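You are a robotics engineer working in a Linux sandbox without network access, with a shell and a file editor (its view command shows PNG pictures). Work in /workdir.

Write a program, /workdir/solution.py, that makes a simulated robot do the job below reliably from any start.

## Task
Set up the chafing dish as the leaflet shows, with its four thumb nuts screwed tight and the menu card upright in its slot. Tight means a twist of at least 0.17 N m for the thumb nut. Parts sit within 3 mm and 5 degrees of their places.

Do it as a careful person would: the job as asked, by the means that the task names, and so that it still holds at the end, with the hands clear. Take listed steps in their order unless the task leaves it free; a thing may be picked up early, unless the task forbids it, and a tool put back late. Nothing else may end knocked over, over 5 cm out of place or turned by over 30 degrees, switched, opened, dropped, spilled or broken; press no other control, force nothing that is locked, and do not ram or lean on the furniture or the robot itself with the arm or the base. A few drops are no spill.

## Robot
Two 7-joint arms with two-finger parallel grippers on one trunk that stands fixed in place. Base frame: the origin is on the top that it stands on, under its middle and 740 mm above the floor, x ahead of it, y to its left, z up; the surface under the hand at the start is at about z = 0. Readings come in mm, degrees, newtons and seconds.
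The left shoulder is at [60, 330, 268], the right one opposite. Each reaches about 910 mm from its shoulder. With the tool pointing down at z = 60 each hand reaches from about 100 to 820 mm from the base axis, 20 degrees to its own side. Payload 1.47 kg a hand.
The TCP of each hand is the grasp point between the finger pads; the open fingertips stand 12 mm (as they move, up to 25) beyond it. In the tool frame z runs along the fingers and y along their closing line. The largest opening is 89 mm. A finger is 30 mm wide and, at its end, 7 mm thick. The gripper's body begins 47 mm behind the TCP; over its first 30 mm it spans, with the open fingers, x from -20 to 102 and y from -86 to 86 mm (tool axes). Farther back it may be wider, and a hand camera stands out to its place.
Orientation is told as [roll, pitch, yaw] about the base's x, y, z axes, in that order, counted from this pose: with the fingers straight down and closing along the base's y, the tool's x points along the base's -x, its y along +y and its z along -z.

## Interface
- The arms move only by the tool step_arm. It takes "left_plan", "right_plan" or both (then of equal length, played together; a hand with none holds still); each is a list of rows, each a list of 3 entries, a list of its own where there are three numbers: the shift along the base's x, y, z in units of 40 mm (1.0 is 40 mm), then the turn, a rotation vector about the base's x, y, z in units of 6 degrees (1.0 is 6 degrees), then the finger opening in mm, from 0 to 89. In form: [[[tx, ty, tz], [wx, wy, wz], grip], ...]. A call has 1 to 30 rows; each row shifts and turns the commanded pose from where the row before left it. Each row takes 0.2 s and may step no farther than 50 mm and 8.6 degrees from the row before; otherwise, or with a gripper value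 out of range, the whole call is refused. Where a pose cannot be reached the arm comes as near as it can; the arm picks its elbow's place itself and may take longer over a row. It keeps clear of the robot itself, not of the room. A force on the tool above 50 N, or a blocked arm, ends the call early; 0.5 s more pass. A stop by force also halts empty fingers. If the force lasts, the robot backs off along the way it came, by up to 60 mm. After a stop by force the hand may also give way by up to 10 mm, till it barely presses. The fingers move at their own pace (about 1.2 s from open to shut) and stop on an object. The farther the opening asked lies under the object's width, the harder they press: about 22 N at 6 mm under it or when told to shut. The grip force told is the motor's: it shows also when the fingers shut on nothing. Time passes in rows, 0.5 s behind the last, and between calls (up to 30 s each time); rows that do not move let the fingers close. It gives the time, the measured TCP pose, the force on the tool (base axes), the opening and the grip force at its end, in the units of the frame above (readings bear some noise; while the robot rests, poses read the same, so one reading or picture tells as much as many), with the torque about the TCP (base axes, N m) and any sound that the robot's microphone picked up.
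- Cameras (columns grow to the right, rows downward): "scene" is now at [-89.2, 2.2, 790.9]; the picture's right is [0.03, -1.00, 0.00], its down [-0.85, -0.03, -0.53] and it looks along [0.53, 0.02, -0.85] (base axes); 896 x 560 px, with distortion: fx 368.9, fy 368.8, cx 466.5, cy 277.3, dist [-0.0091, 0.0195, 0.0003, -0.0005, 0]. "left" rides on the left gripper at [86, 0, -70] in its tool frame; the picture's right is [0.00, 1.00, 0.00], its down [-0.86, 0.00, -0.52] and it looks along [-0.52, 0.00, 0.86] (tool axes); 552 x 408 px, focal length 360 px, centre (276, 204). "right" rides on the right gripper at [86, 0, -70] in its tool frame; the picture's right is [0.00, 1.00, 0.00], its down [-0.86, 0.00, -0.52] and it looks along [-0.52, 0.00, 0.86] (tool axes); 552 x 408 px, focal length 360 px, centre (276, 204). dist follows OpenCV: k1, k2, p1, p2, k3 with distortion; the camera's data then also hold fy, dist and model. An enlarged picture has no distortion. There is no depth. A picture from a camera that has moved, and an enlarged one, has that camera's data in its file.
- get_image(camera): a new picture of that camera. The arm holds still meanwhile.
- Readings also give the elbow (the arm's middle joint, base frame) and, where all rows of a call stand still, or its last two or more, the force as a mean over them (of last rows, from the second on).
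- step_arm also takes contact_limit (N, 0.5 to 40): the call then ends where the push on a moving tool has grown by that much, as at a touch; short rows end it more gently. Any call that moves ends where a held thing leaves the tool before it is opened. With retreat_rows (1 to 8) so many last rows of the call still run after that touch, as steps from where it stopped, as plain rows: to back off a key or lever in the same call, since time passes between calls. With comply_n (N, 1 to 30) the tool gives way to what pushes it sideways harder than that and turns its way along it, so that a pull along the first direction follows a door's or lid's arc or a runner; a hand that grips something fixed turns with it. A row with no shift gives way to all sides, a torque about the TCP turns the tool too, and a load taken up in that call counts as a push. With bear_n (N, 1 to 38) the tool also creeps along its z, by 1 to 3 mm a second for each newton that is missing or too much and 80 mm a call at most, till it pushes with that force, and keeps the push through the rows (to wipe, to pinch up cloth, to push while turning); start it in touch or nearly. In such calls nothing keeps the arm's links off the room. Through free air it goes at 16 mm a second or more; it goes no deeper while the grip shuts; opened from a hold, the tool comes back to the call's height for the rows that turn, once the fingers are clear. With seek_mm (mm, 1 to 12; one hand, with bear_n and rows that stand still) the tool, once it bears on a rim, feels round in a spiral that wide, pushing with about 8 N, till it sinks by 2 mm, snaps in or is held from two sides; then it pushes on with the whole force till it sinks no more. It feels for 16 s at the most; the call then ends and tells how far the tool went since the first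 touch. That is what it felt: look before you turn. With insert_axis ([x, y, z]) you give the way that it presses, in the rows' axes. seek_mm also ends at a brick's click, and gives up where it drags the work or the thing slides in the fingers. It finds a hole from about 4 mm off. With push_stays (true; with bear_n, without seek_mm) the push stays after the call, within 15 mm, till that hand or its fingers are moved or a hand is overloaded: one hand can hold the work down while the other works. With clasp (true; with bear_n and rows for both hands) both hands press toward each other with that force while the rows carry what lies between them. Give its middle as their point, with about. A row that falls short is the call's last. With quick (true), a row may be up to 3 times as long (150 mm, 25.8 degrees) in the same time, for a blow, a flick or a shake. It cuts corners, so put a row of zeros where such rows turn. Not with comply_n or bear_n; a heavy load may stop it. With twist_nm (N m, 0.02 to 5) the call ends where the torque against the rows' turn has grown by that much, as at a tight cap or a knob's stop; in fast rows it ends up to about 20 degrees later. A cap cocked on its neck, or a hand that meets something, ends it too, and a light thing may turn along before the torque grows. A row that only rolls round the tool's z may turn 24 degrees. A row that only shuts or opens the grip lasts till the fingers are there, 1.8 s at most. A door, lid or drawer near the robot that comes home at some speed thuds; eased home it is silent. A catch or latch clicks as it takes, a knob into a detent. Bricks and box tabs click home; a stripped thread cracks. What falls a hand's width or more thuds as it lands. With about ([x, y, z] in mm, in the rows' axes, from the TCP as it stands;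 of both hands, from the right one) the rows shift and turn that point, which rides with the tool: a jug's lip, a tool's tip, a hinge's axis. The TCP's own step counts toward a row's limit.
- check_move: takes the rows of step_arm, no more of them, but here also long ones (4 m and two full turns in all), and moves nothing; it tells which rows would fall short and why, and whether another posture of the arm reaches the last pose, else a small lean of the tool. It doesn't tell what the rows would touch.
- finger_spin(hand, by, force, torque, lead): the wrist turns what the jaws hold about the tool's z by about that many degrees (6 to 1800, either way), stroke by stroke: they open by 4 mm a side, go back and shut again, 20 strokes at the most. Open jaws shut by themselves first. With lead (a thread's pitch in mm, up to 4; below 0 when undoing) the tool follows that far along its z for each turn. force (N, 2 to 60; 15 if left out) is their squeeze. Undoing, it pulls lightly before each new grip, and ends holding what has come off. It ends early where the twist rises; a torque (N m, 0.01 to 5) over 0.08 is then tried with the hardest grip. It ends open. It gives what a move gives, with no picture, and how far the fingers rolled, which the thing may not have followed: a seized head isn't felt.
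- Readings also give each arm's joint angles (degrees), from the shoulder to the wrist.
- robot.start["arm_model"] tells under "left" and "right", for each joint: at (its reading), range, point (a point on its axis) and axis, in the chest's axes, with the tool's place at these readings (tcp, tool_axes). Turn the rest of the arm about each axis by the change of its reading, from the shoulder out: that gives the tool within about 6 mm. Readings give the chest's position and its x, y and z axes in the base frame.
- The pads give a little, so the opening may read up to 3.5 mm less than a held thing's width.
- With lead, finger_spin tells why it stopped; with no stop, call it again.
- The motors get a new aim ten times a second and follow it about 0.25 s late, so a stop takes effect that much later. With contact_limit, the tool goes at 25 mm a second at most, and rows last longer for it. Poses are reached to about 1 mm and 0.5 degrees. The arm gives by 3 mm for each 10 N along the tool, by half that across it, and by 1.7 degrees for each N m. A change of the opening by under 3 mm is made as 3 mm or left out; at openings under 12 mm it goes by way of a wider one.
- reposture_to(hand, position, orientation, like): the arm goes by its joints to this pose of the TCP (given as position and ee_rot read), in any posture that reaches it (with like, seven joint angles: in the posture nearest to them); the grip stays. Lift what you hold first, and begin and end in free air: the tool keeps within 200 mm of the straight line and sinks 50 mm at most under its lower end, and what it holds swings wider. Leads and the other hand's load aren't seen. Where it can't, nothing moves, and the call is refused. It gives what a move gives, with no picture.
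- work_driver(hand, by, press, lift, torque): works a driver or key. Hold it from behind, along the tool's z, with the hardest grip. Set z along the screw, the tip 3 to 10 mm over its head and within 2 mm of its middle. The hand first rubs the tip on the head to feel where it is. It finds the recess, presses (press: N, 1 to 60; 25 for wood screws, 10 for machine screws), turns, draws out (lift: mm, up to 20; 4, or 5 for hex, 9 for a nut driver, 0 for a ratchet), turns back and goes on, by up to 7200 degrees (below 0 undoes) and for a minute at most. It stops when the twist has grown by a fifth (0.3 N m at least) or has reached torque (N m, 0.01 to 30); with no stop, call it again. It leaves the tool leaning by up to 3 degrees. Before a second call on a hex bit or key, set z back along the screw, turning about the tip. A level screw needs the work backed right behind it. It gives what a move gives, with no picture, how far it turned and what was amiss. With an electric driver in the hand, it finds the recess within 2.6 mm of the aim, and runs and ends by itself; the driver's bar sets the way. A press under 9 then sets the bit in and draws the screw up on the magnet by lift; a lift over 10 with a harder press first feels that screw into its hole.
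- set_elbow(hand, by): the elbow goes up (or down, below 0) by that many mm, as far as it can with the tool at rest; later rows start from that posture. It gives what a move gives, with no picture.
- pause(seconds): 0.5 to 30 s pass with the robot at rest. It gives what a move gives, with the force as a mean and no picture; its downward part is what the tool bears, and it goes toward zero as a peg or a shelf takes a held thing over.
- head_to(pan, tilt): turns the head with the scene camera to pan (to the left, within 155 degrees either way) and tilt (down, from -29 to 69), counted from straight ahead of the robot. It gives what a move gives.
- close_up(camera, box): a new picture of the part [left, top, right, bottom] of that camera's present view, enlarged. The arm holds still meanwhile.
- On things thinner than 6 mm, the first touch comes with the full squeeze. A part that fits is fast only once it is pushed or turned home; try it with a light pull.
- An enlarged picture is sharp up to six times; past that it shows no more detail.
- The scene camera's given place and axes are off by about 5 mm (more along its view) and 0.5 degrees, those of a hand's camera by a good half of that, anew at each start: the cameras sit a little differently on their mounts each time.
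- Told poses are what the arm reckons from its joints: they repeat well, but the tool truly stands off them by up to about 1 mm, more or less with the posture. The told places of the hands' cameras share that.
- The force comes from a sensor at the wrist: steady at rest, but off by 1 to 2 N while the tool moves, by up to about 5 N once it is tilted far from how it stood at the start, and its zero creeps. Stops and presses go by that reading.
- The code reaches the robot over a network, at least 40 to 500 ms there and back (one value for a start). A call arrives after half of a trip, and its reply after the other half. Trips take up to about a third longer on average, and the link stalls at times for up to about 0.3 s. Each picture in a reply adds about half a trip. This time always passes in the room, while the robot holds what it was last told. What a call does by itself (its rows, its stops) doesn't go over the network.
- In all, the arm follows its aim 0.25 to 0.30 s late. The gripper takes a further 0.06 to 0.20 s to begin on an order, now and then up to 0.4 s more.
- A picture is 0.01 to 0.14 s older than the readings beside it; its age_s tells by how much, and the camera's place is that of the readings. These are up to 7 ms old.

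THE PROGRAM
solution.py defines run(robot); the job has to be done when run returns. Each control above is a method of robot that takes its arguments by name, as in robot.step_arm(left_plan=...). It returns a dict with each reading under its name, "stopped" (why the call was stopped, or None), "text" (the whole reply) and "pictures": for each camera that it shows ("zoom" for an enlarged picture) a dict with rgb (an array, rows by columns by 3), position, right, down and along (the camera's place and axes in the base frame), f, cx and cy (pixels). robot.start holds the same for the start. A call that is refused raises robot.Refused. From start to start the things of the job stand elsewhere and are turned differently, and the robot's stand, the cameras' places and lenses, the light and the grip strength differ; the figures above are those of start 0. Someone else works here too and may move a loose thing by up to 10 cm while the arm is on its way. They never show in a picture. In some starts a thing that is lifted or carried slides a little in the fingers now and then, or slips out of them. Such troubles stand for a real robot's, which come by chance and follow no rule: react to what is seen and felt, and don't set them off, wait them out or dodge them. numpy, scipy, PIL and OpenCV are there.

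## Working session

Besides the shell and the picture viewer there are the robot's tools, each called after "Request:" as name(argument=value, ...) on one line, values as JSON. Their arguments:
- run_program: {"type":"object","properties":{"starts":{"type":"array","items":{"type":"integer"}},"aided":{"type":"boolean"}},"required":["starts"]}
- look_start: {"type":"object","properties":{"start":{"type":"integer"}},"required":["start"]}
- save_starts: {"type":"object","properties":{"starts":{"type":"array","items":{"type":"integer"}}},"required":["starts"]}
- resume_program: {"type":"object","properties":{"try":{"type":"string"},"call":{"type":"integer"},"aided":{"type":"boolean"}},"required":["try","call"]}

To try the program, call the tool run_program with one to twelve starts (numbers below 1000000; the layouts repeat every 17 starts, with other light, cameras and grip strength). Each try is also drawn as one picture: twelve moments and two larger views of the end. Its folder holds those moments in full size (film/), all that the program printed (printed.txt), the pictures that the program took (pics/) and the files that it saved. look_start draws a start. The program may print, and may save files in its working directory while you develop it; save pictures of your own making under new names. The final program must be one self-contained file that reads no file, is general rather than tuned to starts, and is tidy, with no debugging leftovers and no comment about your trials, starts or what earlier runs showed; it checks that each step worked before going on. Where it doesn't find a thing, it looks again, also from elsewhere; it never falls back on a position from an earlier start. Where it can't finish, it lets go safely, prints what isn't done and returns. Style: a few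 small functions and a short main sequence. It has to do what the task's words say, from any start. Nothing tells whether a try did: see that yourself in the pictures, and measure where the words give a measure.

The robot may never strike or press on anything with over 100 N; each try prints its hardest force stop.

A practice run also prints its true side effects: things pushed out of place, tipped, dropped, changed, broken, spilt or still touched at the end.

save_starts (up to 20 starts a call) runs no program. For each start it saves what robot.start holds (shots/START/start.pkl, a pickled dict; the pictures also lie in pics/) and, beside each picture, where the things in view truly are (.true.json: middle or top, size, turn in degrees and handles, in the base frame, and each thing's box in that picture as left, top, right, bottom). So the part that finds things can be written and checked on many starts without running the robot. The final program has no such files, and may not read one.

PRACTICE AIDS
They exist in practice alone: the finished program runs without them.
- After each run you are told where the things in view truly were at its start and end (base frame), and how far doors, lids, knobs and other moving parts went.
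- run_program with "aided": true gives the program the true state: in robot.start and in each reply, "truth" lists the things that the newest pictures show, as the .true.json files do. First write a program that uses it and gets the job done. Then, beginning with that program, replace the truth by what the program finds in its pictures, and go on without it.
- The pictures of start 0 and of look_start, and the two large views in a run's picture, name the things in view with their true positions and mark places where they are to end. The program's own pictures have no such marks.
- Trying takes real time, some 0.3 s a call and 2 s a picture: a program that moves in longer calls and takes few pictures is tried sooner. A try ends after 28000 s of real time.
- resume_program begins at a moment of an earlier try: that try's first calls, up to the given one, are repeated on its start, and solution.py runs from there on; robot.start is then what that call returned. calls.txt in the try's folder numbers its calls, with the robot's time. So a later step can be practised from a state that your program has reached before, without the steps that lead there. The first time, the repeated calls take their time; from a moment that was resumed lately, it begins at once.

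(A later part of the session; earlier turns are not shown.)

```bash
cd /workdir && cat src/g_handling*
```

```text
# ---------------------------------------------------------------- taking and setting down

RISE = 100
UNWOUND = -35                                       # from this angle, the right wrist can turn on by half a turn
PRESS = {"insert_axis": [0, 0, -1]}
ASIDE = ((0, 0), (0, 0), (1.2, 0.5), (-1.2, -0.5), (-0.5, 1.2), (0.5, -1.2))


@dataclass
class Seat:
    """Where a part belongs on its base, and how deep it goes in."""
    kind: Kind
    base: Part
    local: np.ndarray
    depth: float
    slack: float                                    # a touch higher than this over the seat is on its rim

    @property
    def pose(self):
        return self.base.pose @ self.local

    @property
    def rise(self):
        return self.depth + headroom(self.kind)


@dataclass
class Plan:
    cost: float
    arm: Arm
    part: Part
    hold: Hold
    joints: np.ndarray


def headroom(kind):
    """How high over a surface a part is brought before it is lowered."""
    return max(60, kind.droop + 25)


def blindness(T):
    """A cost for tool poses in which the hand's camera looks too far off the plumb line to see what is under it."""
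    return max(0, 130 - lean(T @ CAMERA)) * 0.6


def effort(arm, part, goal, start, end):
    """A cost for turning the joints and the part on its way to `goal`; a nut needs room for the wrist to turn on."""
    cramped = max(0, arm.side * end[6] - UNWOUND) * (part.kind is NUT)
    return abs(end - start).max() / 40 + norm(turn_between(part.pose, goal)) * part.kind.size / 1000 + cramped / 4


def plan_move(cell, parts, goal, rise, holds=None, turning=True):
    """The easiest way to take one of these parts that also serves to set it down at `goal`; None if there is none."""
    kind, best, known = parts[0].kind, None, {}
    ends = [goal @ pose(yaw=yaw) for yaw in turns_of(kind) if turning or not yaw]
    rooms = {(arm, held): arm.room(but=parts * held) for arm in cell.arms for held in (False, True)}

    def access(arm, T, gap, height, held):
        key = arm, gap, (T.round(2) + 0.0).tobytes()
        if key not in known:
            known[key] = arm.access(T, gap, height, rooms[arm, held])
        return known[key]

    for hold, arm, part in product(sorted(holds or kind.holds, key=attrgetter("cost")), cell.arms, parts):
        if best and hold.cost >= best.cost:
            break
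        downward = [end for end in ends if end[2] @ hold.grasp[:, 2] < -0.2]
        take = downward and access(arm, part.pose @ hold.outside, hold.width + hold.berth, RISE, False)
        for end in downward if take else ():
            put = access(arm, end @ hold.grasp, hold.width + 9, rise, True)
            if put:
                cost = hold.cost + take.cost + put.cost + effort(arm, part, end, take.joints, put.joints)
                cost += sum(blindness(T @ hold.grasp) for T in (part.pose, end))
                if not best or cost < best.cost:
                    best = Plan(cost, arm, part, hold, take.joints)
    return best


def glide(arm, T, **options):
    stopped = arm.slide(T, **options)
    if stopped:
        raise Trouble(f"the {arm.name} hand was stopped: {stopped}")


def settle(arm, goal, size, slack, limit=8):
    """Takes what the fingers hold to about `slack` from pose `goal`; small steps are halved, as they overshoot."""
    glide(arm, goal @ inv(arm.carried), contact_limit=limit)
    for enough in np.linspace(slack, max(slack, 0.9), 10):
        held = arm.tool @ arm.carried
        miss, turn, middle = (goal - held)[:2, 3], turn_between(held, goal), pose(*held[:3, 3])
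        turn *= abs(turn) > 110 * enough / max(size, 80)
        if norm(miss) < enough and not turn.any():
            break
        glide(arm, middle @ from_twist(0.55 * np.r_[miss, 0, turn]) @ inv(middle) @ arm.tool)


def finger_axes(arm):
    """Upright axes at the pads, with y along the closing line."""
    line = arm.tool[:3, 1]
    ahead = np.cross(line, [0, 0, 1]) / norm(line[:2])
    return from_axes(ahead, line, np.cross(ahead, line), apply(arm.tool, [0, 0, 12]))


def overlap(part, tool, gap):
    """How far the fingertips reach down past the part's top, and so how far it can sink between them."""
    return part.corners[:, 2].max() - apply(tool, oblong(30, 0, fingertip(gap)))[:, 2].min()


def aligned(cell, picture):
    """The picture, with its camera's place corrected so that it shows the stand where that is known to be."""
    stand = cell.group(cell.tray)
    fit(stand, [picture], FIXED, None, cell.solids(but=stand), 3, [3, 3, 4, 0.2, 0.2, 0.2])
    return picture


def head_views(cell, part):
    """The head's picture of a part at the stand; none of a nut, which it shows too coarsely."""
    return [] if part.kind is NUT else [aligned(cell, cell.look(part.corners))]


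def check_load(arm, more=()):
    """Sees whether the part still lies in the fingers as it did, and if not, how it lies now."""
    cell, part, axes = arm.cell, arm.load, finger_axes(arm)
    pictures = [arm.look(part.corners)] + head_views(cell, part) + [aligned(cell, picture) for picture in more]
    solids, small = cell.solids(but=[part]), part.kind.size < 100
    best = fit([part], pictures, np.full(6, 0.1), solids=solids, reach=2)
    best.quality += 0.1 * small
    slips = (product(np.arange(0, np.clip(overlap(part, arm.tool, arm.gap) - 2.5, 1, 41), 10), [0], (0, -12, 12))
             if small else product([0], (0, -6, 6, -12, 12, -18, 18, -24, 24), (0, -7, 7, -16, 16)))
    slips = [axes @ pose(0, 0, -sunk, 0, pitch, roll) @ inv(axes) for sunk, roll, pitch in slips]
    for starts, enough in ((slips[:1], 1), (slips[1:], 0.72)):
        best = best_fit(best, [part], starts, enough, pictures, [1.5, 0.3, 5, 3, 6, 2], axes, solids, 8)
    if not is_sure(part.kind, best, 0.9):
        raise Trouble(f"it can't be seen how the {part.kind.name} lies in the fingers")
    part.pose = best.move @ part.pose
    arm.carried = inv(arm.tool) @ part.pose


def is_gone(cell, parts):
    """Whether the head has a view of where these parts should be, and doesn't see them there."""
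    seen = fit(parts, [cell.look(parts[0].corners)], NEAR, None, cell.solids(but=parts), 3)
    return seen.count > 40 and not is_sure(parts[0].kind, seen, 0.75)


def follow(cell, part, picture, reach):
    """Refits the part, and moves what is on it along; tells whether it is there, as a hidden nut is taken to be."""
    found = refit(cell, [part], [picture], reach=reach)
    if found:
        move_all([other for other in cell.parts if other.base is part], found.move)
    return found is not None or part.kind is NUT and not in_plain_view(cell, part, picture)


def approach(plan):
    """Brings the open fingers down round the part, following it by eye; for the card, which may lean, its rack."""
    cell, arm, part, hold, large = plan.arm.cell, plan.arm, plan.part, plan.hold, plan.part.kind.size > 200
    guide = part.base if part.kind is CARD and part.base else part
    height = np.clip(overlap(part, part.pose @ hold.outside, hold.width) + 10, 0, RISE - 20)
    if large and not part.nudges and not follow(cell, part, overlook(arm, part), 12):
        raise missing(part)
    arm.travel(plan.joints)
    arm.stay(gap=max(hold.width + 30, 70))
    for reach in (3, 3, 3) if large or part.nudges else (12, 5, 5, 5):
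        if not follow(cell, guide, arm.look(guide.corners), reach) and (not large or is_gone(cell, [part])):
            break
        target = backed(part.pose @ hold.outside, height)
        if distance(arm.tool, target) < 3:
            return glide(arm, part.pose @ hold.grasp, contact_limit=6)
        glide(arm, target, gap=hold.width + hold.berth, contact_limit=10 if lean(part.pose) > 1 else None)
    raise missing(guide)


def lift(arm):
    """Lifts the load straight up till it is free of what is round it and, if the way is open, of what it lay within."""
    load, room, heights = arm.load, arm.room(), range(35, 150, 15)
    if load.kind is LEG and 5 < lean(load.pose) < 40:
        glide(arm, shifted(arm.tool, *20 * load.pose[:3, 2]), pace=8, contact_limit=15)
    middle, half = load.kind.box
    points = points_in([(load.pose @ pose(*middle), half)])
    plays = [room.clearance(points + [0, 0, z]) for z in heights]
    rims = [part.corners[:, 2].max() for part in arm.cell.parts if part is not load and covers(part, load.middle)]
    least = max(rims) - points[:, 2].min() if rims and min(plays) > 2 else 0
    height = next((z for z, play in zip(heights, plays) if z > least and play > 12), 150)
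    glide(arm, shifted(arm.tool, z=height + load.kind.droop), pace=12, contact_limit=30)


def check_way_up(cell, nut, picture, quality):
    """Makes sure that a nut which seems upright, and fits a close picture this well, isn't upside down."""
    twin = Part(NUT, nut.pose @ NUT.twins[0])
    rival = fit([twin], [picture], solids=cell.solids([nut])).quality
    if rival > max(0.75, quality):
        nut.pose = twin.pose
        raise Trouble("the thumb nut lies upside down")
    if quality < max(0.65, rival):
        raise missing(nut)


def grip(plan):
    """Shuts the fingers on the part, which they centre between them."""
    arm, part = plan.arm, plan.part
    arm.stay(gap=0)
    arm.width, arm.carried = plan.hold.width, inv(arm.tool) @ part.pose
    arm.carried[1, 3] -= (arm.carried @ plan.hold.grasp)[1, 3]
    part.pose = arm.tool @ arm.carried


def pick(plan):
    cell, arm, part = plan.arm.cell, plan.arm, plan.part
    plan.hold.cost += 12
    approach(plan)
    if part.kind is PAN:                            # its handle is low: the pads need all of it
        arm.stay(gap=10)
        arm.slide(arm.tool @ pose(z=5), pace=1.5, contact_limit=3)
    grip(plan)
    picture, spread = arm.look(part.corners), [2, 2, 0.01, 0.5, 0.05, 2] if lean(part.pose) < 1 else [2, 2, 1, 3, 1, 3]
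    seen = refit(cell, [part], [picture], spread, finger_axes(arm), 4)
    if part.kind is NUT and lean(part.pose) < 20 and in_plain_view(cell, part, picture):
        check_way_up(cell, part, picture, seen.quality if seen else 0)
    if abs(arm.gap - arm.width) > (6 if part.kind is NUT else 2.5):
        raise missing(part)
    plan.hold.cost -= 12
    arm.load, arm.carried, part.base = part, inv(arm.tool) @ part.pose, None
    if plan.hold.entry:
        glide(arm, arm.tool @ pose(z=-plan.hold.entry), contact_limit=15)
    lift(arm)


def on_edge(arm, T):
    """A posture that holds the load over pose T nearly on its edge, where it has less leverage, or None."""
    room, grip = arm.room(), pose(*(T @ inv(arm.carried))[:3, 3])
    axis = np.cross(T[:3, 3] - grip[:3, 3], [0, 0, 1])
    inward = -arm.side * np.sign(axis @ grip[:3, 3])
    for angle in (65, 50, 35):
        turn = grip @ from_twist(np.r_[0, 0, 0, angle * axis / norm(axis)]) @ inv(grip)
        way = arm.access(shifted(turn @ T @ inv(arm.carried), z=60), arm.width, 0, room)
        if way:
            return np.clip(way.joints + np.r_[np.zeros(6), 55 * inward], *LIMITS)
    return None


def way_over(arm, goal, rise):
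    """The handiest of the load's like turns for coming down to `goal` and the posture for it, or None."""
    room, ways = arm.room(), []
    for turn in turns_of(arm.load.kind):
        end = goal @ pose(yaw=turn)
        way = arm.access(end @ inv(arm.carried), arm.width + 5, rise, room, -1.2)
        if way:
            ways.append((way.cost + effort(arm, arm.load, end, arm.joints, way.joints), turn, way.joints))
    return min(ways, key=itemgetter(0))[1:] if ways else None


def carry(arm, goal, rise):
    """Takes the load to `rise` over `goal`, the long frame on its edge; tells by which turn it will sit there."""
    way = way_over(arm, goal, rise)
    if not way:
        raise Trouble(f"the {arm.load.kind.name} can't be set down as it is held")
    turn, joints = way
    if arm.load.kind is FRAME and norm((arm.load.pose - goal)[:2, 3]) > 100:
        for via in [on_edge(arm, levelled(T, goal[2, 3] + rise)) for T in (arm.load.pose, goal @ pose(yaw=turn))]:
            if via is not None and arm.route(via) is not None:
                arm.travel(via)
    arm.travel(joints)
    return turn


def sight(arm, picture, level):
    """Corrects the place of the stand by how the picture shows its parts up to about this level."""
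    cell, stand = arm.cell, arm.cell.group(arm.cell.tray)
    low = [part for part in stand if part.pose[2, 3] < level + 50]
    if arm.load:
        picture.fingers += [(frame, half + 2) for frame, half in arm.load.solids]
    found = refit(cell, low, [picture], STILL, reach=2.5) or refit(cell, low, [picture], NEAR)
    if found:
        move_all([part for part in stand if part not in low], found.move)
    elif is_gone(cell, stand):
        raise missing(cell.tray)
    cell.tray.lost = False


def hover(arm, seat, aside):
    """Brings the load, by eye, to just over its seat; the other hand looks at the frame's far end."""
    turn = carry(arm, seat.pose, seat.rise)
    for height, slack in ((18, 2), (5, 0.4)):
        if seat.kind.droop and arm.gap > arm.width + 3.5:
            set_down(arm, [])
            raise Trouble(f"the {seat.kind.name} has prised the fingers apart and needs a new grip")
        far_end = 2 * arm.load.middle - finger_axes(arm)[:3, 3]
        more = hand_views(arm.cell, far_end, 240) if seat.kind is FRAME and slack < 1 else ()
        sight(arm, arm.look(), seat.pose[2, 3])
        check_load(arm, more)
        settle(arm, shifted(seat.pose @ pose(yaw=turn), *aside, seat.depth + height), seat.kind.size, slack)


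def lower(arm, level, limit=6):
    """Lowers the load till it touches; tells how far over `level` it then is."""
    arm.slide(shifted(arm.tool, z=level - 6 - arm.load.pose[2, 3]), pace=3, contact_limit=limit)
    return arm.load.pose[2, 3] - level


def insert(arm, seat):
    """Lowers the load into its seat, feeling for the way in if it lands on the rim."""
    level = seat.pose[2, 3]
    if lower(arm, level) > seat.slack and lower(arm, level) > seat.slack:
        arm.stay(10, bear_n=8, seek_mm=3, **PRESS)
        arm.slide(shifted(arm.tool, z=3))
        if lower(arm, level) > seat.slack:
            raise Trouble(f"the {seat.kind.name} doesn't go in")


def withdraw(arm):
    """Opens the fingers and draws them back."""
    arm.load = None
    arm.stay(gap=max(arm.opening, arm.gap + 9))
    glide(arm, backed(arm.tool, 25), pace=8)
    glide(arm, shifted(arm.tool, z=RISE - 25), gap=max(arm.opening, 50))


def still_holds(arm):
    """After a mishap: lets the fingers shut, and tells whether the load is still between them."""
    part, arm.load = arm.load, None
    arm.stay(6)
    if arm.gap > 2:
        arm.load, arm.width = part, min(arm.width, arm.gap)
    else:
        part.pose, part.lost = levelled(part.pose), True
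    return arm.load is not None


def deliver(arm, seat, enter=insert):
    """Brings the load into its seat, trying afresh if it slides or lands on the rim."""
    cell = arm.cell
    for aside in ASIDE:
        if not way_over(arm, seat.pose, seat.rise):
            break
        try:
            hover(arm, seat, aside)
            return enter(arm, seat)
        except Trouble as trouble:
            if not (arm.load and still_holds(arm)):
                raise
            print(f"Trying again: {trouble}")
        glide(arm, shifted(arm.tool, z=max(10, seat.pose[2, 3] + seat.rise - arm.load.pose[2, 3])), pace=8)
        if cell.tray.lost:
            relocate(cell, cell.tray, [arm.look(), cell.look(area_corners(around(cell.tray.middle, 240)))])
    raise Trouble(f"the {seat.kind.name} can't be brought into its seat")


def free_spots(cell, part, turn=EYE):
    """Poses, nearest first, at which the part has room on the table where something as large has stood."""
    room = Room(FURNITURE[1:] + cell.solids(but=[part]))
    turned = Part(part.kind, turn @ pose(*-part.kind.box[0]))
    for spot in sorted(cell.spots, key=lambda spot: norm(spot.middle - part.middle)):
        placed = turned.moved(shifted(spot.pose, z=-turned.corners[:, 2].min()))
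        if spot.kind.holds and spot.kind.size > 0.9 * part.kind.size and room.clearance(points_in(placed.solids)) > 10:
            yield placed.pose


def set_down(arm, goals):
    """Puts the load on the table at the first of the poses that the arm can reach, or else on what is under it."""
    part, goal = arm.load, next((T for T in goals if way_over(arm, T, headroom(arm.load.kind))), None)
    if goal is not None:
        carry(arm, goal, headroom(part.kind))
    lower(arm, -30)
    withdraw(arm)
    part.lost = True


def clear_hands(cell):
    """Frees the hands of what they hold and takes them away from things."""
    for arm in cell.arms:
        if arm.load and still_holds(arm):
            set_down(arm, free_spots(cell, arm.load))
        if arm.room().clearance(*placed_balls(arm.side, arm.joints, hand_balls(arm.gap))) < 20:
            withdraw(arm)
        arm.park()


def bother(cell, part, seat):
    """The cost of the easiest way to bring the part to its seat."""
    plan = plan_move(cell, [part], seat.pose, seat.rise)
    return plan.cost if plan else 999


def plan_drag(cell, part, goal):
    return plan_move(cell, [part], goal, RISE, part.kind.drags, False)


def drag(plan, goal):
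    """Slides a part, without lifting it, by as much as it lies off `goal`."""
    arm, part, move = plan.arm, plan.part, goal @ inv(plan.part.pose)
    approach(plan)
    part.lost = True
    goal = move @ part.pose
    grip(plan)
    with suppress(Trouble):
        settle(arm, goal, part.kind.size, 0.6, 25)
    part.pose = levelled(arm.tool @ arm.carried, goal[2, 3])
    withdraw(arm)


def on_table(cell, part):
    """Whether the part is about within the ground between the robot and where things first stood."""
    ground = np.vstack([thing.corners for thing in cell.spots + [cell.tray]] + [oblong(200, 800, 0, 100)])
    ground = cv2.convexHull(ground[:, :2].astype("f"))
    return all(cv2.pointPolygonTest(ground, corner, True) > -48 for corner in part.corners[:, :2].tolist())


def ease(cell, part, shifts, cost):
    """Slides a part by that one of the shifts which lessens cost() most; tells whether any was worth it."""
    start, others, ways = part.pose, cell.solids(but=[part]), []
    worth = cost() - 12
    for x, y in shifts if worth > 25 else ():
        moved = [part.moved(pose(k * x, k * y, 4.5)) for k in (0.5, 1)]
        if all(gap_between(one.solids, others) > 4 and on_table(cell, one) for one in moved):
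            part.pose = goal = shifted(start, x, y)
            price, part.pose = cost() + np.hypot(x, y) / 20, start
            if price < worth and (plan := plan_drag(cell, part, goal)):
                ways.append((price + plan.cost / 2, plan, goal))
    if ways:
        _, plan, goal = min(ways, key=itemgetter(0))
        drag(plan, goal)
        part.lost = not refit(cell, [part], [overlook(plan.arm, part)], reach=12)
    return bool(ways)


def relays(cell, part):
    """Plans and goals for taking the part to a free spot: upright, on its side or, at the worst, still upside down."""
    rooms = [(arm, arm.room()) for arm in cell.arms]
    holds = [hold for hold in part.kind.holds + (scooping(part) if part.kind is NUT else [])
             if any(arm.access(part.pose @ hold.grasp, hold.width + hold.berth, 0, room) for arm, room in rooms)]
    turns = [EYE] + [pose(yaw=yaw, pitch=90) for yaw in range(0, 360, 45) if part.kind.topples > 90]
    goals = [T for turn in turns for T in list(free_spots(cell, part, turn))[:3]]
    if lean(part.pose) > 135:
        goals += [T for T in free_spots(cell, part, pose(pitch=180)) if distance(T, part.pose) > 30]
    for goal in goals if holds else ():
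        if plan := plan_move(cell, [part], goal, headroom(part.kind), holds):
            yield plan, goal


def relay(cell, part, seat):
    """Takes a part that lies awkwardly to a pose on the table that is better for it; tells whether there was one."""
    way = None
    for plan, goal in relays(cell, part):
        if plan_move(cell, [Part(part.kind, goal)], seat.pose, seat.rise):
            way = plan, goal
            break
        if lean(part.pose) > 135:
            way = way or (plan, goal)
    if way:
        pick(way[0])
        set_down(way[0].arm, [way[1]])
    return bool(way)
```

```bash
cd /workdir && cat src/h_steps* src/i_job*; cat t27.py t28.py
```

```text
# ---------------------------------------------------------------- the steps

TIGHT = 0.27
LOOSE_FITS = (PAN, DISH, LID)                       # their seats don't centre them
GLARE = 0.6                                         # the tray's bright outer edge seems this much farther out
SHIFTS = [point[:2] for far in (30, 50, 70) for point in circle(far, 0)[::3]]


def loose_parts(cell, kind):
    return [part for part in cell.of(kind) if part.root is not cell.tray]


def draw_nearer(cell, part, seat):
    """Slides a large part to where it is easier to take; for the frame, the pan is slid out of its way first."""
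    if part.kind is FRAME and bother(cell, part, seat) > 120:
        for pan in loose_parts(cell, PAN):
            ease(cell, pan, SHIFTS, lambda: 2 * max(0, 80 - gap_between(pan.solids, part.solids)))
    if ease(cell, part, SHIFTS, lambda: bother(cell, part, seat)):
        review(cell)


def fetch(cell, seat):
    """Takes up a part for the seat, one that has fallen on other things first; tells which arm has it."""
    complete(cell, [seat.kind])
    for part in loose_parts(cell, seat.kind):
        if part.kind.size > 200 and part.pose[2, 3] < 1:
            draw_nearer(cell, part, seat)
    for _ in range(6):
        loose = loose_parts(cell, seat.kind)
        astray = [part for part in loose if not part.base and (part.pose[2, 3] > 1 or lean(part.pose) > 1)]
        for parts in filter(None, [[part] for part in astray] + [[part for part in loose if part not in astray]]):
            plan = plan_move(cell, parts, seat.pose, seat.rise)
            if plan:
                pick(plan)
                return plan.arm
            if relay(cell, parts[0], seat):
                review(cell)
                break
        else:
            break
    for part in loose_parts(cell, seat.kind)[:1]:
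        part.lost = True
    raise Trouble(f"no {seat.kind.name} can be brought to its place")


def lies_in(part, seat, slack, tilt=4, high=3):
    """Whether the part lies in the seat: within `slack` sideways, twice as many degrees turned, `tilt` and `high`."""
    miss = inv(nearest_like(part.kind, seat.pose, part.pose)) @ part.pose
    return (norm(miss[:2, 3]) < slack and abs(miss[2, 3]) < high and lean(miss) < tilt
            and abs(heading(miss[:3, 0])) < 2 * slack)


def note_seated(part, seat):
    """Notes the part as seated; one that fits loosely is taken to be where it was seen."""
    goal = nearest_like(part.kind, seat.pose, part.pose)
    part.pose = levelled(part.pose, goal[2, 3]) if part.kind in LOOSE_FITS else goal
    part.base, part.lost = seat.base, False


def gauge(cell, part, picture):
    """Measures in one picture just how the tray, the frame and a part on them lie to each other."""
    for other in cell.of(part.kind):
        before = other.pose
        if 90 < distance(before, part.pose) < 120 and refit(cell, [other], [picture], NEAR, reach=3):
            if distance(before, other.pose) > 1.5:  # it was jostled, and is centred anew
                other.base = None
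    stand = cell.group(cell.tray)
    for body in [[part]] + [[one for one in stand if one.kind in kinds] for kinds in ((FRAME, NUT), (TRAY, CAN))]:
        refit(cell, body, [picture], STILL, reach=2)


def inspect(arm, seat, part):
    """Sees that the part has gone into its seat, and just where it sits."""
    cell, part.pose, part.base = arm.cell, nearest_like(part.kind, seat.pose, part.pose), None
    picture = overlook(arm, part, cell.tray.pose[:3, 1]) if part.kind.size > 100 else arm.look()
    sight(arm, picture, seat.pose[2, 3])
    pictures = [arm.look(part.corners) if part.kind is NUT else picture] + head_views(cell, part)
    found = refit(cell, [part], pictures, [2, 2, 0.5, 0.3, 0.3, 2])
    if not (found and lies_in(part, seat, 6) and (found.quality > 0.6 or part.kind in (CAN, LEG, NUT))):
        raise missing(part)
    if part.kind in LOOSE_FITS:
        part.pose = levelled(part.pose, seat.pose[2, 3])
        gauge(cell, part, picture)


def place_on_tray(cell, seat):
    """The seat of a part that fits loosely, as it would be with all the parts under it centred."""
    x, _, z = (inv(cell.tray.pose) @ seat.pose)[:3, 3]
    return replace(seat, base=cell.tray, local=pose(53 * round(x / 53), GLARE, z))


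def halfway(cell, seat):
    """The seat of a part that fits loosely, moved halfway to its place on the tray."""
    T = (seat.pose + nearest_like(seat.kind, place_on_tray(cell, seat).pose, seat.pose)) / 2
    return replace(seat, local=inv(seat.base.pose) @ levelled(T, T[2, 3]))


def centre(cell, seat, part):
    """Slides a part that fits loosely till it is near both the middle of its seat and its place on the tray."""
    seats = seat, place_on_tray(cell, seat)
    while part.nudges < 5 and not all(lies_in(part, one, 2 + 0.1 * part.nudges) for one in seats):
        part.nudges += 1
        goal = nearest_like(part.kind, halfway(cell, seat).pose, part.pose)
        plan = plan_drag(cell, part, goal)
        if plan:
            cell.park(but=plan.arm)
            drag(plan, goal)
            inspect(plan.arm, seat, part)


def put_part(cell, seat):
    part = next((part for part in loose_parts(cell, seat.kind) if lies_in(part, seat, 6, 2.5)), None)
    if not part:
        arm = fetch(cell, seat)
        part = arm.load
        deliver(arm, halfway(cell, seat) if part.kind in LOOSE_FITS else seat)
        part.lost = True
        withdraw(arm)
        inspect(arm, seat, part)
    if part.kind in LOOSE_FITS:
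        centre(cell, seat, part)
    note_seated(part, seat)


def spin_tight(arm, seat):
    """Spins the nut between the fingers down its stud till it is tight, unwinding the wrist for each go."""
    upright, unwound = seat.pose @ from_above(0, 0, 5, 0, 24.5)[4].grasp, min(UNWOUND, arm.side * arm.joints[6])
    for _ in range(6):
        back, level = arm.side * arm.joints[6] - unwound, max(arm.tool[2, 3], upright[2, 3])
        for _ in range(2 if back > 15 else 0):
            glide(arm, pose(*seat.pose[:2, 3], level, heading(-arm.tool[:3, 0]) + back / 2) @ DOWN)
        reply = arm.order("finger_spin", hand=arm.name, by=1080, force=15, torque=TIGHT, lead=1)
        arm.opening = arm.gap
        if "torque asked" in (reply["stopped"] or ""):
            return
    raise Trouble("the thumb nut doesn't get tight")


def put_nut(cell, seat):
    start = Seat(NUT, seat.base, seat.local @ pose(z=6), 3, 2.2)
    nut, arm = next((nut for nut in loose_parts(cell, NUT) if lies_in(nut, start, 8, 10, 8)), None), None
    if not nut:
        arm = fetch(cell, start)
        nut = arm.load
        deliver(arm, start)
        arm.load, nut.lost = None, True
        if lean(arm.tool @ DOWN) > 3:
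            withdraw(arm)
            arm.park()
            arm = None
    if not arm:
        nut.pose = levelled(start.pose, np.clip(nut.pose[2, 3], seat.pose[2, 3], start.pose[2, 3]))
        upright = [hold for hold in NUT.holds if lean(hold.grasp @ DOWN) < 1]
        plan = plan_move(cell, [nut], nut.pose, RISE, upright, False)
        if not plan:
            raise Trouble("the thumb nut can't be reached from straight above")
        approach(plan)
        arm = plan.arm
    spin_tight(arm, seat)
    withdraw(arm)
    inspect(arm, seat, nut)
    note_seated(nut, seat)


def beside_slot(cell, y, z, gap):
    """Brings a hand to the slot's side of the stand, the fingers' narrow sides at y and their tips at z on the tray."""
    ways = []
    for arm, tilt in product(cell.arms, range(-28, 9, 4)):
        local = pose(0, y, z, 90, tilt) @ DOWN @ pose(x=15.5, z=-fingertip(gap))
        way = arm.access(cell.tray.pose @ local, gap, 60, arm.room())
        if way:
            ways.append((way.cost + abs(tilt) + 10 * arm.parked, arm, local, way.joints))
    if not ways:
        raise Trouble("the slot's side of the stand can't be reached")
    _, arm, local, joints = min(ways, key=itemgetter(0))
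    cell.park(but=arm)
    arm.travel(joints)
    arm.stay(gap=gap)
    sight(arm, arm.look(), 0)
    glide(arm, cell.tray.pose @ local, contact_limit=4)
    return arm


def along_tray(arm, x=0, y=0, z=0):
    return shifted(arm.tool, *arm.cell.tray.pose[:3, :3] @ [x, y, z])


def leaning_seat(cell):
    """The cost and the seat of wedging the card in its slot, leaning out for the hand to clear the frame."""
    ways = []
    for angle in (15, 17, 19):
        sunk = (4.8 - 4 * np.cos(np.radians(angle))) / np.sin(np.radians(angle))
        local = SLOT @ pose(y=-2.4, z=12, roll=angle) @ pose(y=2, z=-sunk)
        seat = Seat(CARD, cell.tray, shifted(local, y=0.7), sunk, 1)
        ways.append((bother(cell, cell.of(CARD)[0], seat) + angle, seat))
    return min(ways, key=itemgetter(0))


def set_tray(cell):
    """Draws the empty tray nearer by its rings if its slot would be hard to reach with the frame on."""
    def cost():
        cell.parts.append(Part(FRAME, cell.tray.pose @ pose(z=112)))
        price = leaning_seat(cell)[0]
        cell.parts.pop()
        return price

    if cost() > 70:
        ease(cell, cell.tray, [38 * cell.tray.pose[:2, 1]], cost)


def wedge(arm, seat):
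    """Lowers the leaning card into the slot's mouth."""
    height = lower(arm, seat.pose[2, 3], 3)
    if height < -5:                                 # no touch: it lies deeper in the fingers than it seemed
        arm.carried = shifted(arm.carried, z=-8)
        raise Trouble("the menu card doesn't reach its slot")
    if height > seat.slack:
        arm.slide(along_tray(arm, y=-2), pace=0.5, bear_n=3, **PRESS)


def stand_up(arm):
    """Pushes the leaning card upright and then down; tells whether it has gone to the slot's bottom."""
    arm.slide(along_tray(arm, y=21), pace=1.5, contact_limit=3)
    for y, z in ((-5, 0), (0, 25), (18, 0)):
        glide(arm, along_tray(arm, 0, y, z))
    arm.slide(along_tray(arm, z=-22), pace=2, contact_limit=4)
    return arm.tool[2, 3] - fingertip(arm.opening) < 70


def jog(arm):
    """Nudges the card, which stands between the open fingers, off either end of its slot."""
    ends = [along_tray(arm, x) for x in (-11.5, 11.5, 0)]
    for T in ends:
        arm.slide(T, pace=1.5, contact_limit=2)


def overhang(cell, picture):
    """How far the card leans toward the stand at the lower edge of the dark stripe along its top."""
    ys, edge = np.arange(-7, 7, 0.1), cell.tray.pose @ SLOT @ pose(0, -2, 50)
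    grey = np.mean([picture.values(GREY, apply(edge, [[x, y, 0] for y in ys])) for x in range(-30, 31, 2)], 0)
    fall = -gaussian_filter1d(grey, 4, order=1)
    return min(ys[(fall > 0.65 * fall.max()) & (np.gradient(fall) < 0)], default=0)


def plumb(arm):
    """If the card leans on a wall of its slot, strokes its top just so far that it drops back upright."""
    for _ in range(4):
        picture = arm.look()
        sight(arm, picture, 0)
        off = overhang(arm.cell, picture)
        if abs(off) < 2.2:
            return
        arm = beside_slot(arm.cell, -94, 75, 20)
        if arm.slide(along_tray(arm, z=-13), pace=2, contact_limit=3):
            arm.slide(along_tray(arm, y=-3 * np.sign(off)), pace=0.5, bear_n=2, **PRESS)
        glide(arm, along_tray(arm, z=RISE), pace=8)
    print("The menu card may still lean in its slot")


def put_card(cell, seat):
    """Leans the card into the slot's mouth, as the frame leaves the hand no room over it, then pushes it upright."""
    card = cell.of(CARD)[0]
    if not lies_in(card, seat, 15, 30, 15):
        leaning = leaning_seat(cell)[1]
        arm = fetch(cell, leaning)
        deliver(arm, leaning, wedge)
        card.lost = True
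        withdraw(arm)
    if not lies_in(card, seat, 3, 4, 2):
        arm = beside_slot(cell, -126, 60, 20)
        card.pose, card.lost = seat.pose, True
        if not stand_up(arm):
            withdraw(arm)
            arm = beside_slot(cell, -99, 31, 89)
            jog(arm)
        withdraw(arm)
        inspect(arm, seat, card)
        plumb(arm)
    note_seated(card, seat)


# ---------------------------------------------------------------- the job

def steps(cell):
    """The seats of each of the leaflet's steps, in its order."""
    tray, frame, pan = cell.tray, cell.of(FRAME)[0], cell.of(PAN)[0]
    yield [Seat(CAN, tray, pose(x, 0, 12), 12, 6) for x in (-55, 55)]
    yield [Seat(LEG, tray, pose(x, y, 12), 22, 5) for x, y in SOCKETS]
    yield [Seat(FRAME, tray, pose(z=112), 21, 7)]
    yield [Seat(NUT, frame, pose(x, y, 12), 9, 7.5) for x, y in SOCKETS]
    yield [Seat(PAN, frame, pose(z=-31), 43, 12)]
    yield [Seat(DISH, pan, pose(x, 0, 4), 66, 11) for x in (-53, 53)]
    yield [Seat(LID, pan, inv(pan.pose) @ dish.pose @ pose(z=56.5), 8, 3.5) for dish in cell.of(DISH)]
    yield [Seat(CARD, tray, SLOT, 12, 2)]


def open_seats(cell):
    """The seats that are not yet filled, in the leaflet's order and the farthest first."""
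    for seats in steps(cell):
        for seat in sorted(seats, key=lambda seat: -norm(seat.pose[:2, 3])):
            if not any(part.base is seat.base and distance(part.pose, seat.pose) < 10 for part in cell.of(seat.kind)):
                yield seat


def persist(cell, step, *arguments):
    """Does a step, starting afresh after each mishap; tells whether it got done."""
    for _ in range(7):
        try:
            clear_hands(cell)
            review(cell)
            step(cell, *arguments)
            return True
        except Trouble as trouble:
            print(f"Trying again: {trouble}")
    return False


def fill(cell, seat):
    if not persist(cell, {NUT: put_nut, CARD: put_card}.get(seat.kind, put_part), seat):
        raise Trouble(f"the {seat.kind.name} doesn't get into its place")


def put_back_easel(cell):
    """Slides the easel back to where it first stood if something has shoved it away."""
    for easel, first in product(cell.of(EASEL), cell.spots):
        way = (first.pose - easel.pose)[:2, 3]
        if first.kind is EASEL and norm(way) > 45:
            persist(cell, ease, easel, [way, 0.7 * way], lambda: distance(easel.pose, first.pose))


def run(robot):
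    cell = Cell(robot)
    try:
        get_ready(cell)
        persist(cell, set_tray)
        while seat := next(open_seats(cell), None):
            fill(cell, seat)
            put_back_easel(cell)
    except Trouble as trouble:
        print(f"Giving up: {trouble}")
        left = [seat.kind for seat in open_seats(cell)] if cell.spots else [CAN, LEG, FRAME, NUT, PAN, DISH, LID, CARD]
        print("Not in place:", ", ".join(kind.name for kind in left))
    with suppress(Trouble):
        clear_hands(cell)
import rp,dev,pl,lay,sys,prog as P
from prog import *
from t12 import place
dev.log=lambda *a:None
run='057_start316'; c0=rp.ready(run); F=pl.pics(run)
def scene(T):
    cell=lay.load(316%17); cell.mount,cell.head=c0.mount,c0.head; cell.tray.pose=T; lay.build(cell,FRAME)
    for a,b in zip(cell.arms,c0.arms): a.mount=b.mount
    cell.of(PAN)[0].pose=pose(679,-434,0,136); return cell
if __name__=='__main__':
  for n in (94,243,285,304,305,316,354,358,393,409):
    cell=scene(pose(520,-190,0,130)); p=Picture(rp.data(F[n]),cell.mount); g=cell.group(cell.tray)
    f=max((fit_from(pose(520+x,-190+y,0,130+a)@inv(cell.tray.pose),g,[p],ON_TABLE,None,[],8) for x in(-8,0,8) for y in (-8,0,8) for a in (-3,3)),key=QUALITY)
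    print(n,round(f.quality,2),dev.fmt(f.move@cell.tray.pose))
from t27 import *
import fake
for n in (247,249,252,254,264,267,270,272,282):
    cell=scene(pose(532,-183,0,131)); d=rp.data(F[n]); arm=cell.arms[1]
    if d['position'][2]<700: place(arm,d,60)
    p=Picture(d,cell.mount) if d['position'][2]>700 else Picture(d,arm.mount,arm.fingers); g=cell.group(cell.tray)
    print(n,dev.fmt(arm.tool),*[f'{f.quality:.2f}/{f.count} {dev.fmt(f.move@cell.tray.pose)}' for T in (pose(538.6,-177.4,0,133.8),pose(526,-188.3,0,127.7)) for f in [fit_from(T@inv(cell.tray.pose),g,[p],NEAR,None,[],4)]])
cell=scene(pose(538.6,-177.4,0,133.8)); cell.of(PAN)[0].pose=pose(723,-409,0,135)
print('gap',gap_between(cell.of(PAN)[0].solids,[s for p in cell.group(cell.tray) for s in p.solids]))
R=fake.stub(cell,True); dev.log=lambda *a:print(*a) if a[0]=='== PLAN' else None
def watch(arm,q,what):
    room=Room([s for p in cell.group(cell.tray) for s in p.solids])
    a,h=[room.clearance(*placed_balls(arm.side,q,b)) for b in (ARM_BALLS,hand_balls(arm.gap))]
    if min(a,h)<8: print('      near',what,round(a),round(h))
R.watch=watch
P.draw_nearer(cell,cell.of(FRAME)[0],next(open_seats(cell)))
```

```bash
cd /workdir && cat src/e_robot*; cat rp2.py; cat sub.py
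```

```text
# ---------------------------------------------------------------- the robot

SWIVELS = (0, -20, 20, -30, -40, 40, -50, -60, 60)
STRIDE = np.array([60, 90, 70, 90, 50, 70, 110])     # the most that each joint turns in one move
PARKED = np.array([26, -16, -45, 105, -11, 85, 0.0])


@dataclass
class Access:
    """A way to a tool pose: the posture in which the arm arrives over it."""
    cost: float
    joints: np.ndarray


class Arm:
    def __init__(self, cell, name):
        self.cell, self.name, self.side = cell, name, SIDES[name]
        self.mount, self.opening, self.width = EYE, 89, 0
        self.load, self.carried = None, EYE             # the part in the hand, and its pose in the tool's frame

    def read(self, what):
        return np.array(self.cell.state[f"{self.name}_{what}"], float)

    @property
    def tool(self):
        return pose(*self.read("position"), *self.read("ee_rot")[::-1]) @ DOWN

    @property
    def joints(self):
        return self.read("joint angles")

    @property
    def gap(self):
        return float(self.read("finger_gap"))

    @property
    def solids(self):
        balls = placed_balls(self.side, self.joints, np.vstack([ARM_BALLS, hand_balls(self.gap)[-8:]]))
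        return [(shifted(EYE, *centre), np.full(3, 0.8 * radius)) for centre, radius in zip(*balls)]

    @property
    def fingers(self):
        return finger_solids(self.tool, self.gap)

    def room(self, but=()):
        others = [solid for arm in self.cell.arms if arm is not self for solid in arm.solids]
        return Room(FURNITURE + others + self.cell.solids(but=(self.load, *but)))

    def order(self, control, **arguments):
        reply = self.cell.call(control, **{name: value for name, value in arguments.items() if value is not None})
        if self.load:
            self.load.pose = self.tool @ self.carried
            if self.gap < self.width - 2.5:
                raise Trouble(f"the {self.load.kind.name} has slipped")
        return reply

    def slide(self, T, gap=None, pace=20, pivot=None, **options):
        """Takes the tool to pose T, the TCP or `pivot` going straight; tells why it was stopped, if it was."""
        self.opening = self.opening if gap is None else float(np.clip(gap, 0, 89))
        shift, turn = T[:3, 3] - self.tool[:3, 3], turn_between(self.tool, T)
        count = int(np.clip(np.ceil(max(norm(shift) / pace, norm(turn) / 3)), 1, 30))
        if pivot is not None:
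            shift, options["about"] = apply(T @ inv(self.tool), pivot) - pivot, (pivot - self.tool[:3, 3]).tolist()
        rows = [[(shift / 40 / count).tolist(), (turn / 6 / count).tolist(), self.opening]] * count
        return self.order("step_arm", **{f"{self.name}_plan": rows}, **options)["stopped"]

    def stay(self, count=1, gap=None, **options):
        """Rows that stand still, to work the fingers or to press."""
        self.opening = self.opening if gap is None else float(np.clip(gap, 0, 89))
        rows = [[[0, 0, 0], [0, 0, 0], self.opening]] * count
        return self.order("step_arm", **{f"{self.name}_plan": rows}, **options)

    def access(self, T, gap, rise, room, margin=0.3):
        """The best posture for coming down to tool pose T from `rise` above it; None if there is none."""
        hand, play, ways = hand_balls(gap), np.inf, []
        for height in np.unique(np.linspace(0, rise, 5)):
            play = min(play, room.clearance(apply(backed(T, height), hand[:, 1:4]), hand[:, 4]))
            if play <= margin:
                return None
        for swivel in SWIVELS:
            low = solve_joints(self.side, T, swivel)
            high = None if low is None else solve_joints(self.side, backed(T, rise), swivel, low)
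            if high is not None:
                free = min(room.clearance(*placed_balls(self.side, joints, ARM_BALLS)) for joints in (low, high))
                strain = max(0, 65 - min(low[3], high[3])) + max(0, abs(low[6]) - 120) / 3 + max(0, 30 - low[5])
                cramp = 6 * max(0, 2.5 - play) + max(0, 40 - free) / 2 + 8 * max(0, 12 - free)
                if free > -6:
                    ways.append(Access(abs(swivel) / 4 + strain / 2 + cramp, high))
                if free > 40:
                    break
        return min(ways, key=lambda way: way.cost, default=None)

    def route(self, goal):
        """Postures that lead from here to `goal`, with the hand and its load well clear of things; None if none do."""
        room, start = self.room(), self.joints
        hand = np.vstack([hand_balls(self.gap)] + ([load_balls(self.load.kind, self.carried)] if self.load else []))
        lifts = sorted(product((0, 3, 7, 12, 22, 40), repeat=2), key=sum)
        for margin, rolls_late, (first, last) in product((25, 12, 3, -8), (False, True), lifts):
            balls = np.vstack([ARM_BALLS + [0, 0, 0, 0, min(margin, 0)], hand + [0, 0, 0, 0, max(margin, 1)]])
            unrolled = np.r_[goal[:6], start[6]] if rolls_late else goal
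            path = [start, raised(start, first), raised(unrolled, last), raised(goal, last), goal]
            steps = list(enumerate(postures_along(path, [2.5] * 6 + [8])[:-1]))
            caught = room.clearance(*placed_balls(self.side, start, balls)) - 3 if margin < 0 else 0
            if all(room.clearance(*placed_balls(self.side, joints, balls)) > min(0, caught + 2 * i)
                   for i, joints in steps[::3] + steps):
                return postures_along(path, STRIDE)
        return None

    def reposture(self, joints, halvings=2):
        """Goes to the posture, in halves if the robot finds no way there in one go."""
        T = link_frames(self.side, joints)[TOOL]
        angles = Rotation.from_matrix((T @ DOWN)[:3, :3]).as_euler("xyz", degrees=True)
        try:
            stopped = self.order("reposture_to", hand=self.name, position=T[:3, 3].tolist(),
                                 orientation=angles.tolist(), like=joints.tolist())["stopped"]
            if stopped:
                raise Trouble(f"the {self.name} arm was stopped: {stopped}")
        except Refusal:
            if not halvings:
                raise
            for half in ((self.joints + joints) / 2, joints):
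                self.reposture(half, halvings - 1)

    def travel(self, goal):
        route = self.route(goal)
        if route is None:
            raise Trouble(f"the {self.name} arm has no free path")
        for joints in route:
            self.reposture(joints)

    @property
    def parked(self):
        return distance(self.tool, link_frames(self.side, PARKED)[TOOL]) < 10

    def park(self):
        if not self.parked:
            self.travel(PARKED)
            self.stay(gap=max(self.opening, 70))

    def look(self, points=None):
        """A picture from this hand, enlarged on the points if any are given."""
        box = zoom_box(self.tool @ CAMERA, 360, np.array([276, 204]), np.array([552, 408]), points)
        data = self.order("close_up", camera=self.name, box=box)["pictures"]["zoom"]
        return Picture(data, self.mount, self.fingers)

    def viewpoint(self, point, span, yaws=range(0, 360, 30), facing=(0, 0, 0)):
        """A posture that has the camera look down at the point from `span` away; None if there is none."""
        room, ways = self.room(), []
        for slant, yaw in product((15, 30, 0, 45), yaws):
            eye = pose(*point, yaw, 31.1 - slant) @ DOWN @ CAMERA
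            eye[:3, 3] = point - span * eye[:3, 2]
            way = self.access(eye @ inv(CAMERA), 89, 0, room)
            if way and room.clearance(*placed_balls(self.side, way.joints, hand_balls(89))) > 25:
                poor_view = abs(slant - 15) / 2 - 15 * pose(yaw=yaw)[:3, 0] @ facing
                ways.append((way.cost + poor_view + abs(way.joints - self.joints).max() / 20, way.joints))
        ways = sorted(ways, key=itemgetter(0))[:4]
        return next((joints for _, joints in ways if self.route(joints) is not None), None)


def zoom_box(eye, f, centre, size, points):
    """The part of a camera's view that holds the points."""
    if points is None:
        return [0, 0, *size.tolist()]
    local = apply(inv(eye), points)
    pixels = (local[:, :2] / np.maximum(local[:, 2:], 1) * f + centre).clip(0, size)
    half = size / 2 * np.clip(((np.ptp(pixels, axis=0) + 16) / size).max(), 0.25, 1)
    middle = ((pixels.min(0) + pixels.max(0)) / 2).clip(half, size - half)
    return [*(middle - half).tolist(), *(middle + half).tolist()]


class Cell:
    """The robot, and what it knows of the things on the table."""

    def __init__(self, robot):
        self.robot, self.state, self.parts = robot, dict(robot.start), []
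        self.arms = [Arm(self, name) for name in SIDES]
        self.mount, self.head = EYE, robot.start["pictures"]["scene"]
        self.before = None                              # the last picture of the table with nothing amiss
        self.spots = []                                 # the loose parts as they stood at first

    def call(self, control, **arguments):
        try:
            reply = getattr(self.robot, control)(**arguments)
        except self.robot.Refused as refusal:
            raise Refusal(f"{control} was refused: {refusal}") from None
        self.state.update(reply)
        return reply

    @property
    def tray(self):
        return self.of(TRAY)[0]

    def of(self, kind):
        return [part for part in self.parts if part.kind is kind]

    def group(self, part):
        """The parts that move as one with this part, the lowest first."""
        return [part.root] + [other for other in self.parts if other.base and other.root is part.root]

    def solids(self, but=()):
        return [solid for part in self.parts if part not in but for solid in part.solids]

    def park(self, but=None):
        for arm in self.arms:
            if arm is not but:
                arm.park()

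    def look(self, points):
        """A picture from the head, enlarged on the points."""
        head = self.head
        box = zoom_box(from_axes(head["right"], head["down"], head["along"], head["position"]), head["f"],
                       np.array([head["cx"], head["cy"]]), np.array(head["rgb"].shape[1::-1]), points)
        data = self.call("close_up", camera="scene", box=box)["pictures"]["zoom"]
        return Picture(data, self.mount, [solid for arm in self.arms for solid in arm.solids + arm.fingers])


import rp,dev,sys,prog as P
dev.log=lambda *a:None
_c=P.complete
def complete(cell,kinds):
    if kinds==[P.TRAY]:
        kit=dict(P.KIT); P.lacking.__defaults__=({P.TRAY:1},)
        try: _c(cell,kinds)
        finally: P.lacking.__defaults__=(kit,)
P.complete=complete
import builtins; rp.print=lambda *a:None
for run in sys.argv[1:]:
    try:
        cell=rp.ready(run,True); print(run,dev.N[0],dev.fmt(cell.tray.pose),flush=True)
    except Exception as e: print(run,'EXC',repr(e))
def sub(f,a,b):
    f=f if '.' in f else __import__('glob').glob(f'/workdir/src/{f}_*.py')[0]
    s=open(f).read(); assert s.count(a)==1,(f,a,s.count(a)); open(f,'w').write(s.replace(a,b))
def between(f,a,b,new):
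    """replace from the start of a up to the start of b"""
    f=f if '.' in f else __import__('glob').glob(f'/workdir/src/{f}_*.py')[0]
    s=open(f).read(); assert s.count(a)==1,(f,a,s.count(a)); i=s.index(a); j=s.index(b,i+1) if b else len(s); open(f,'w').write(s[:i]+new+s[j:])
```

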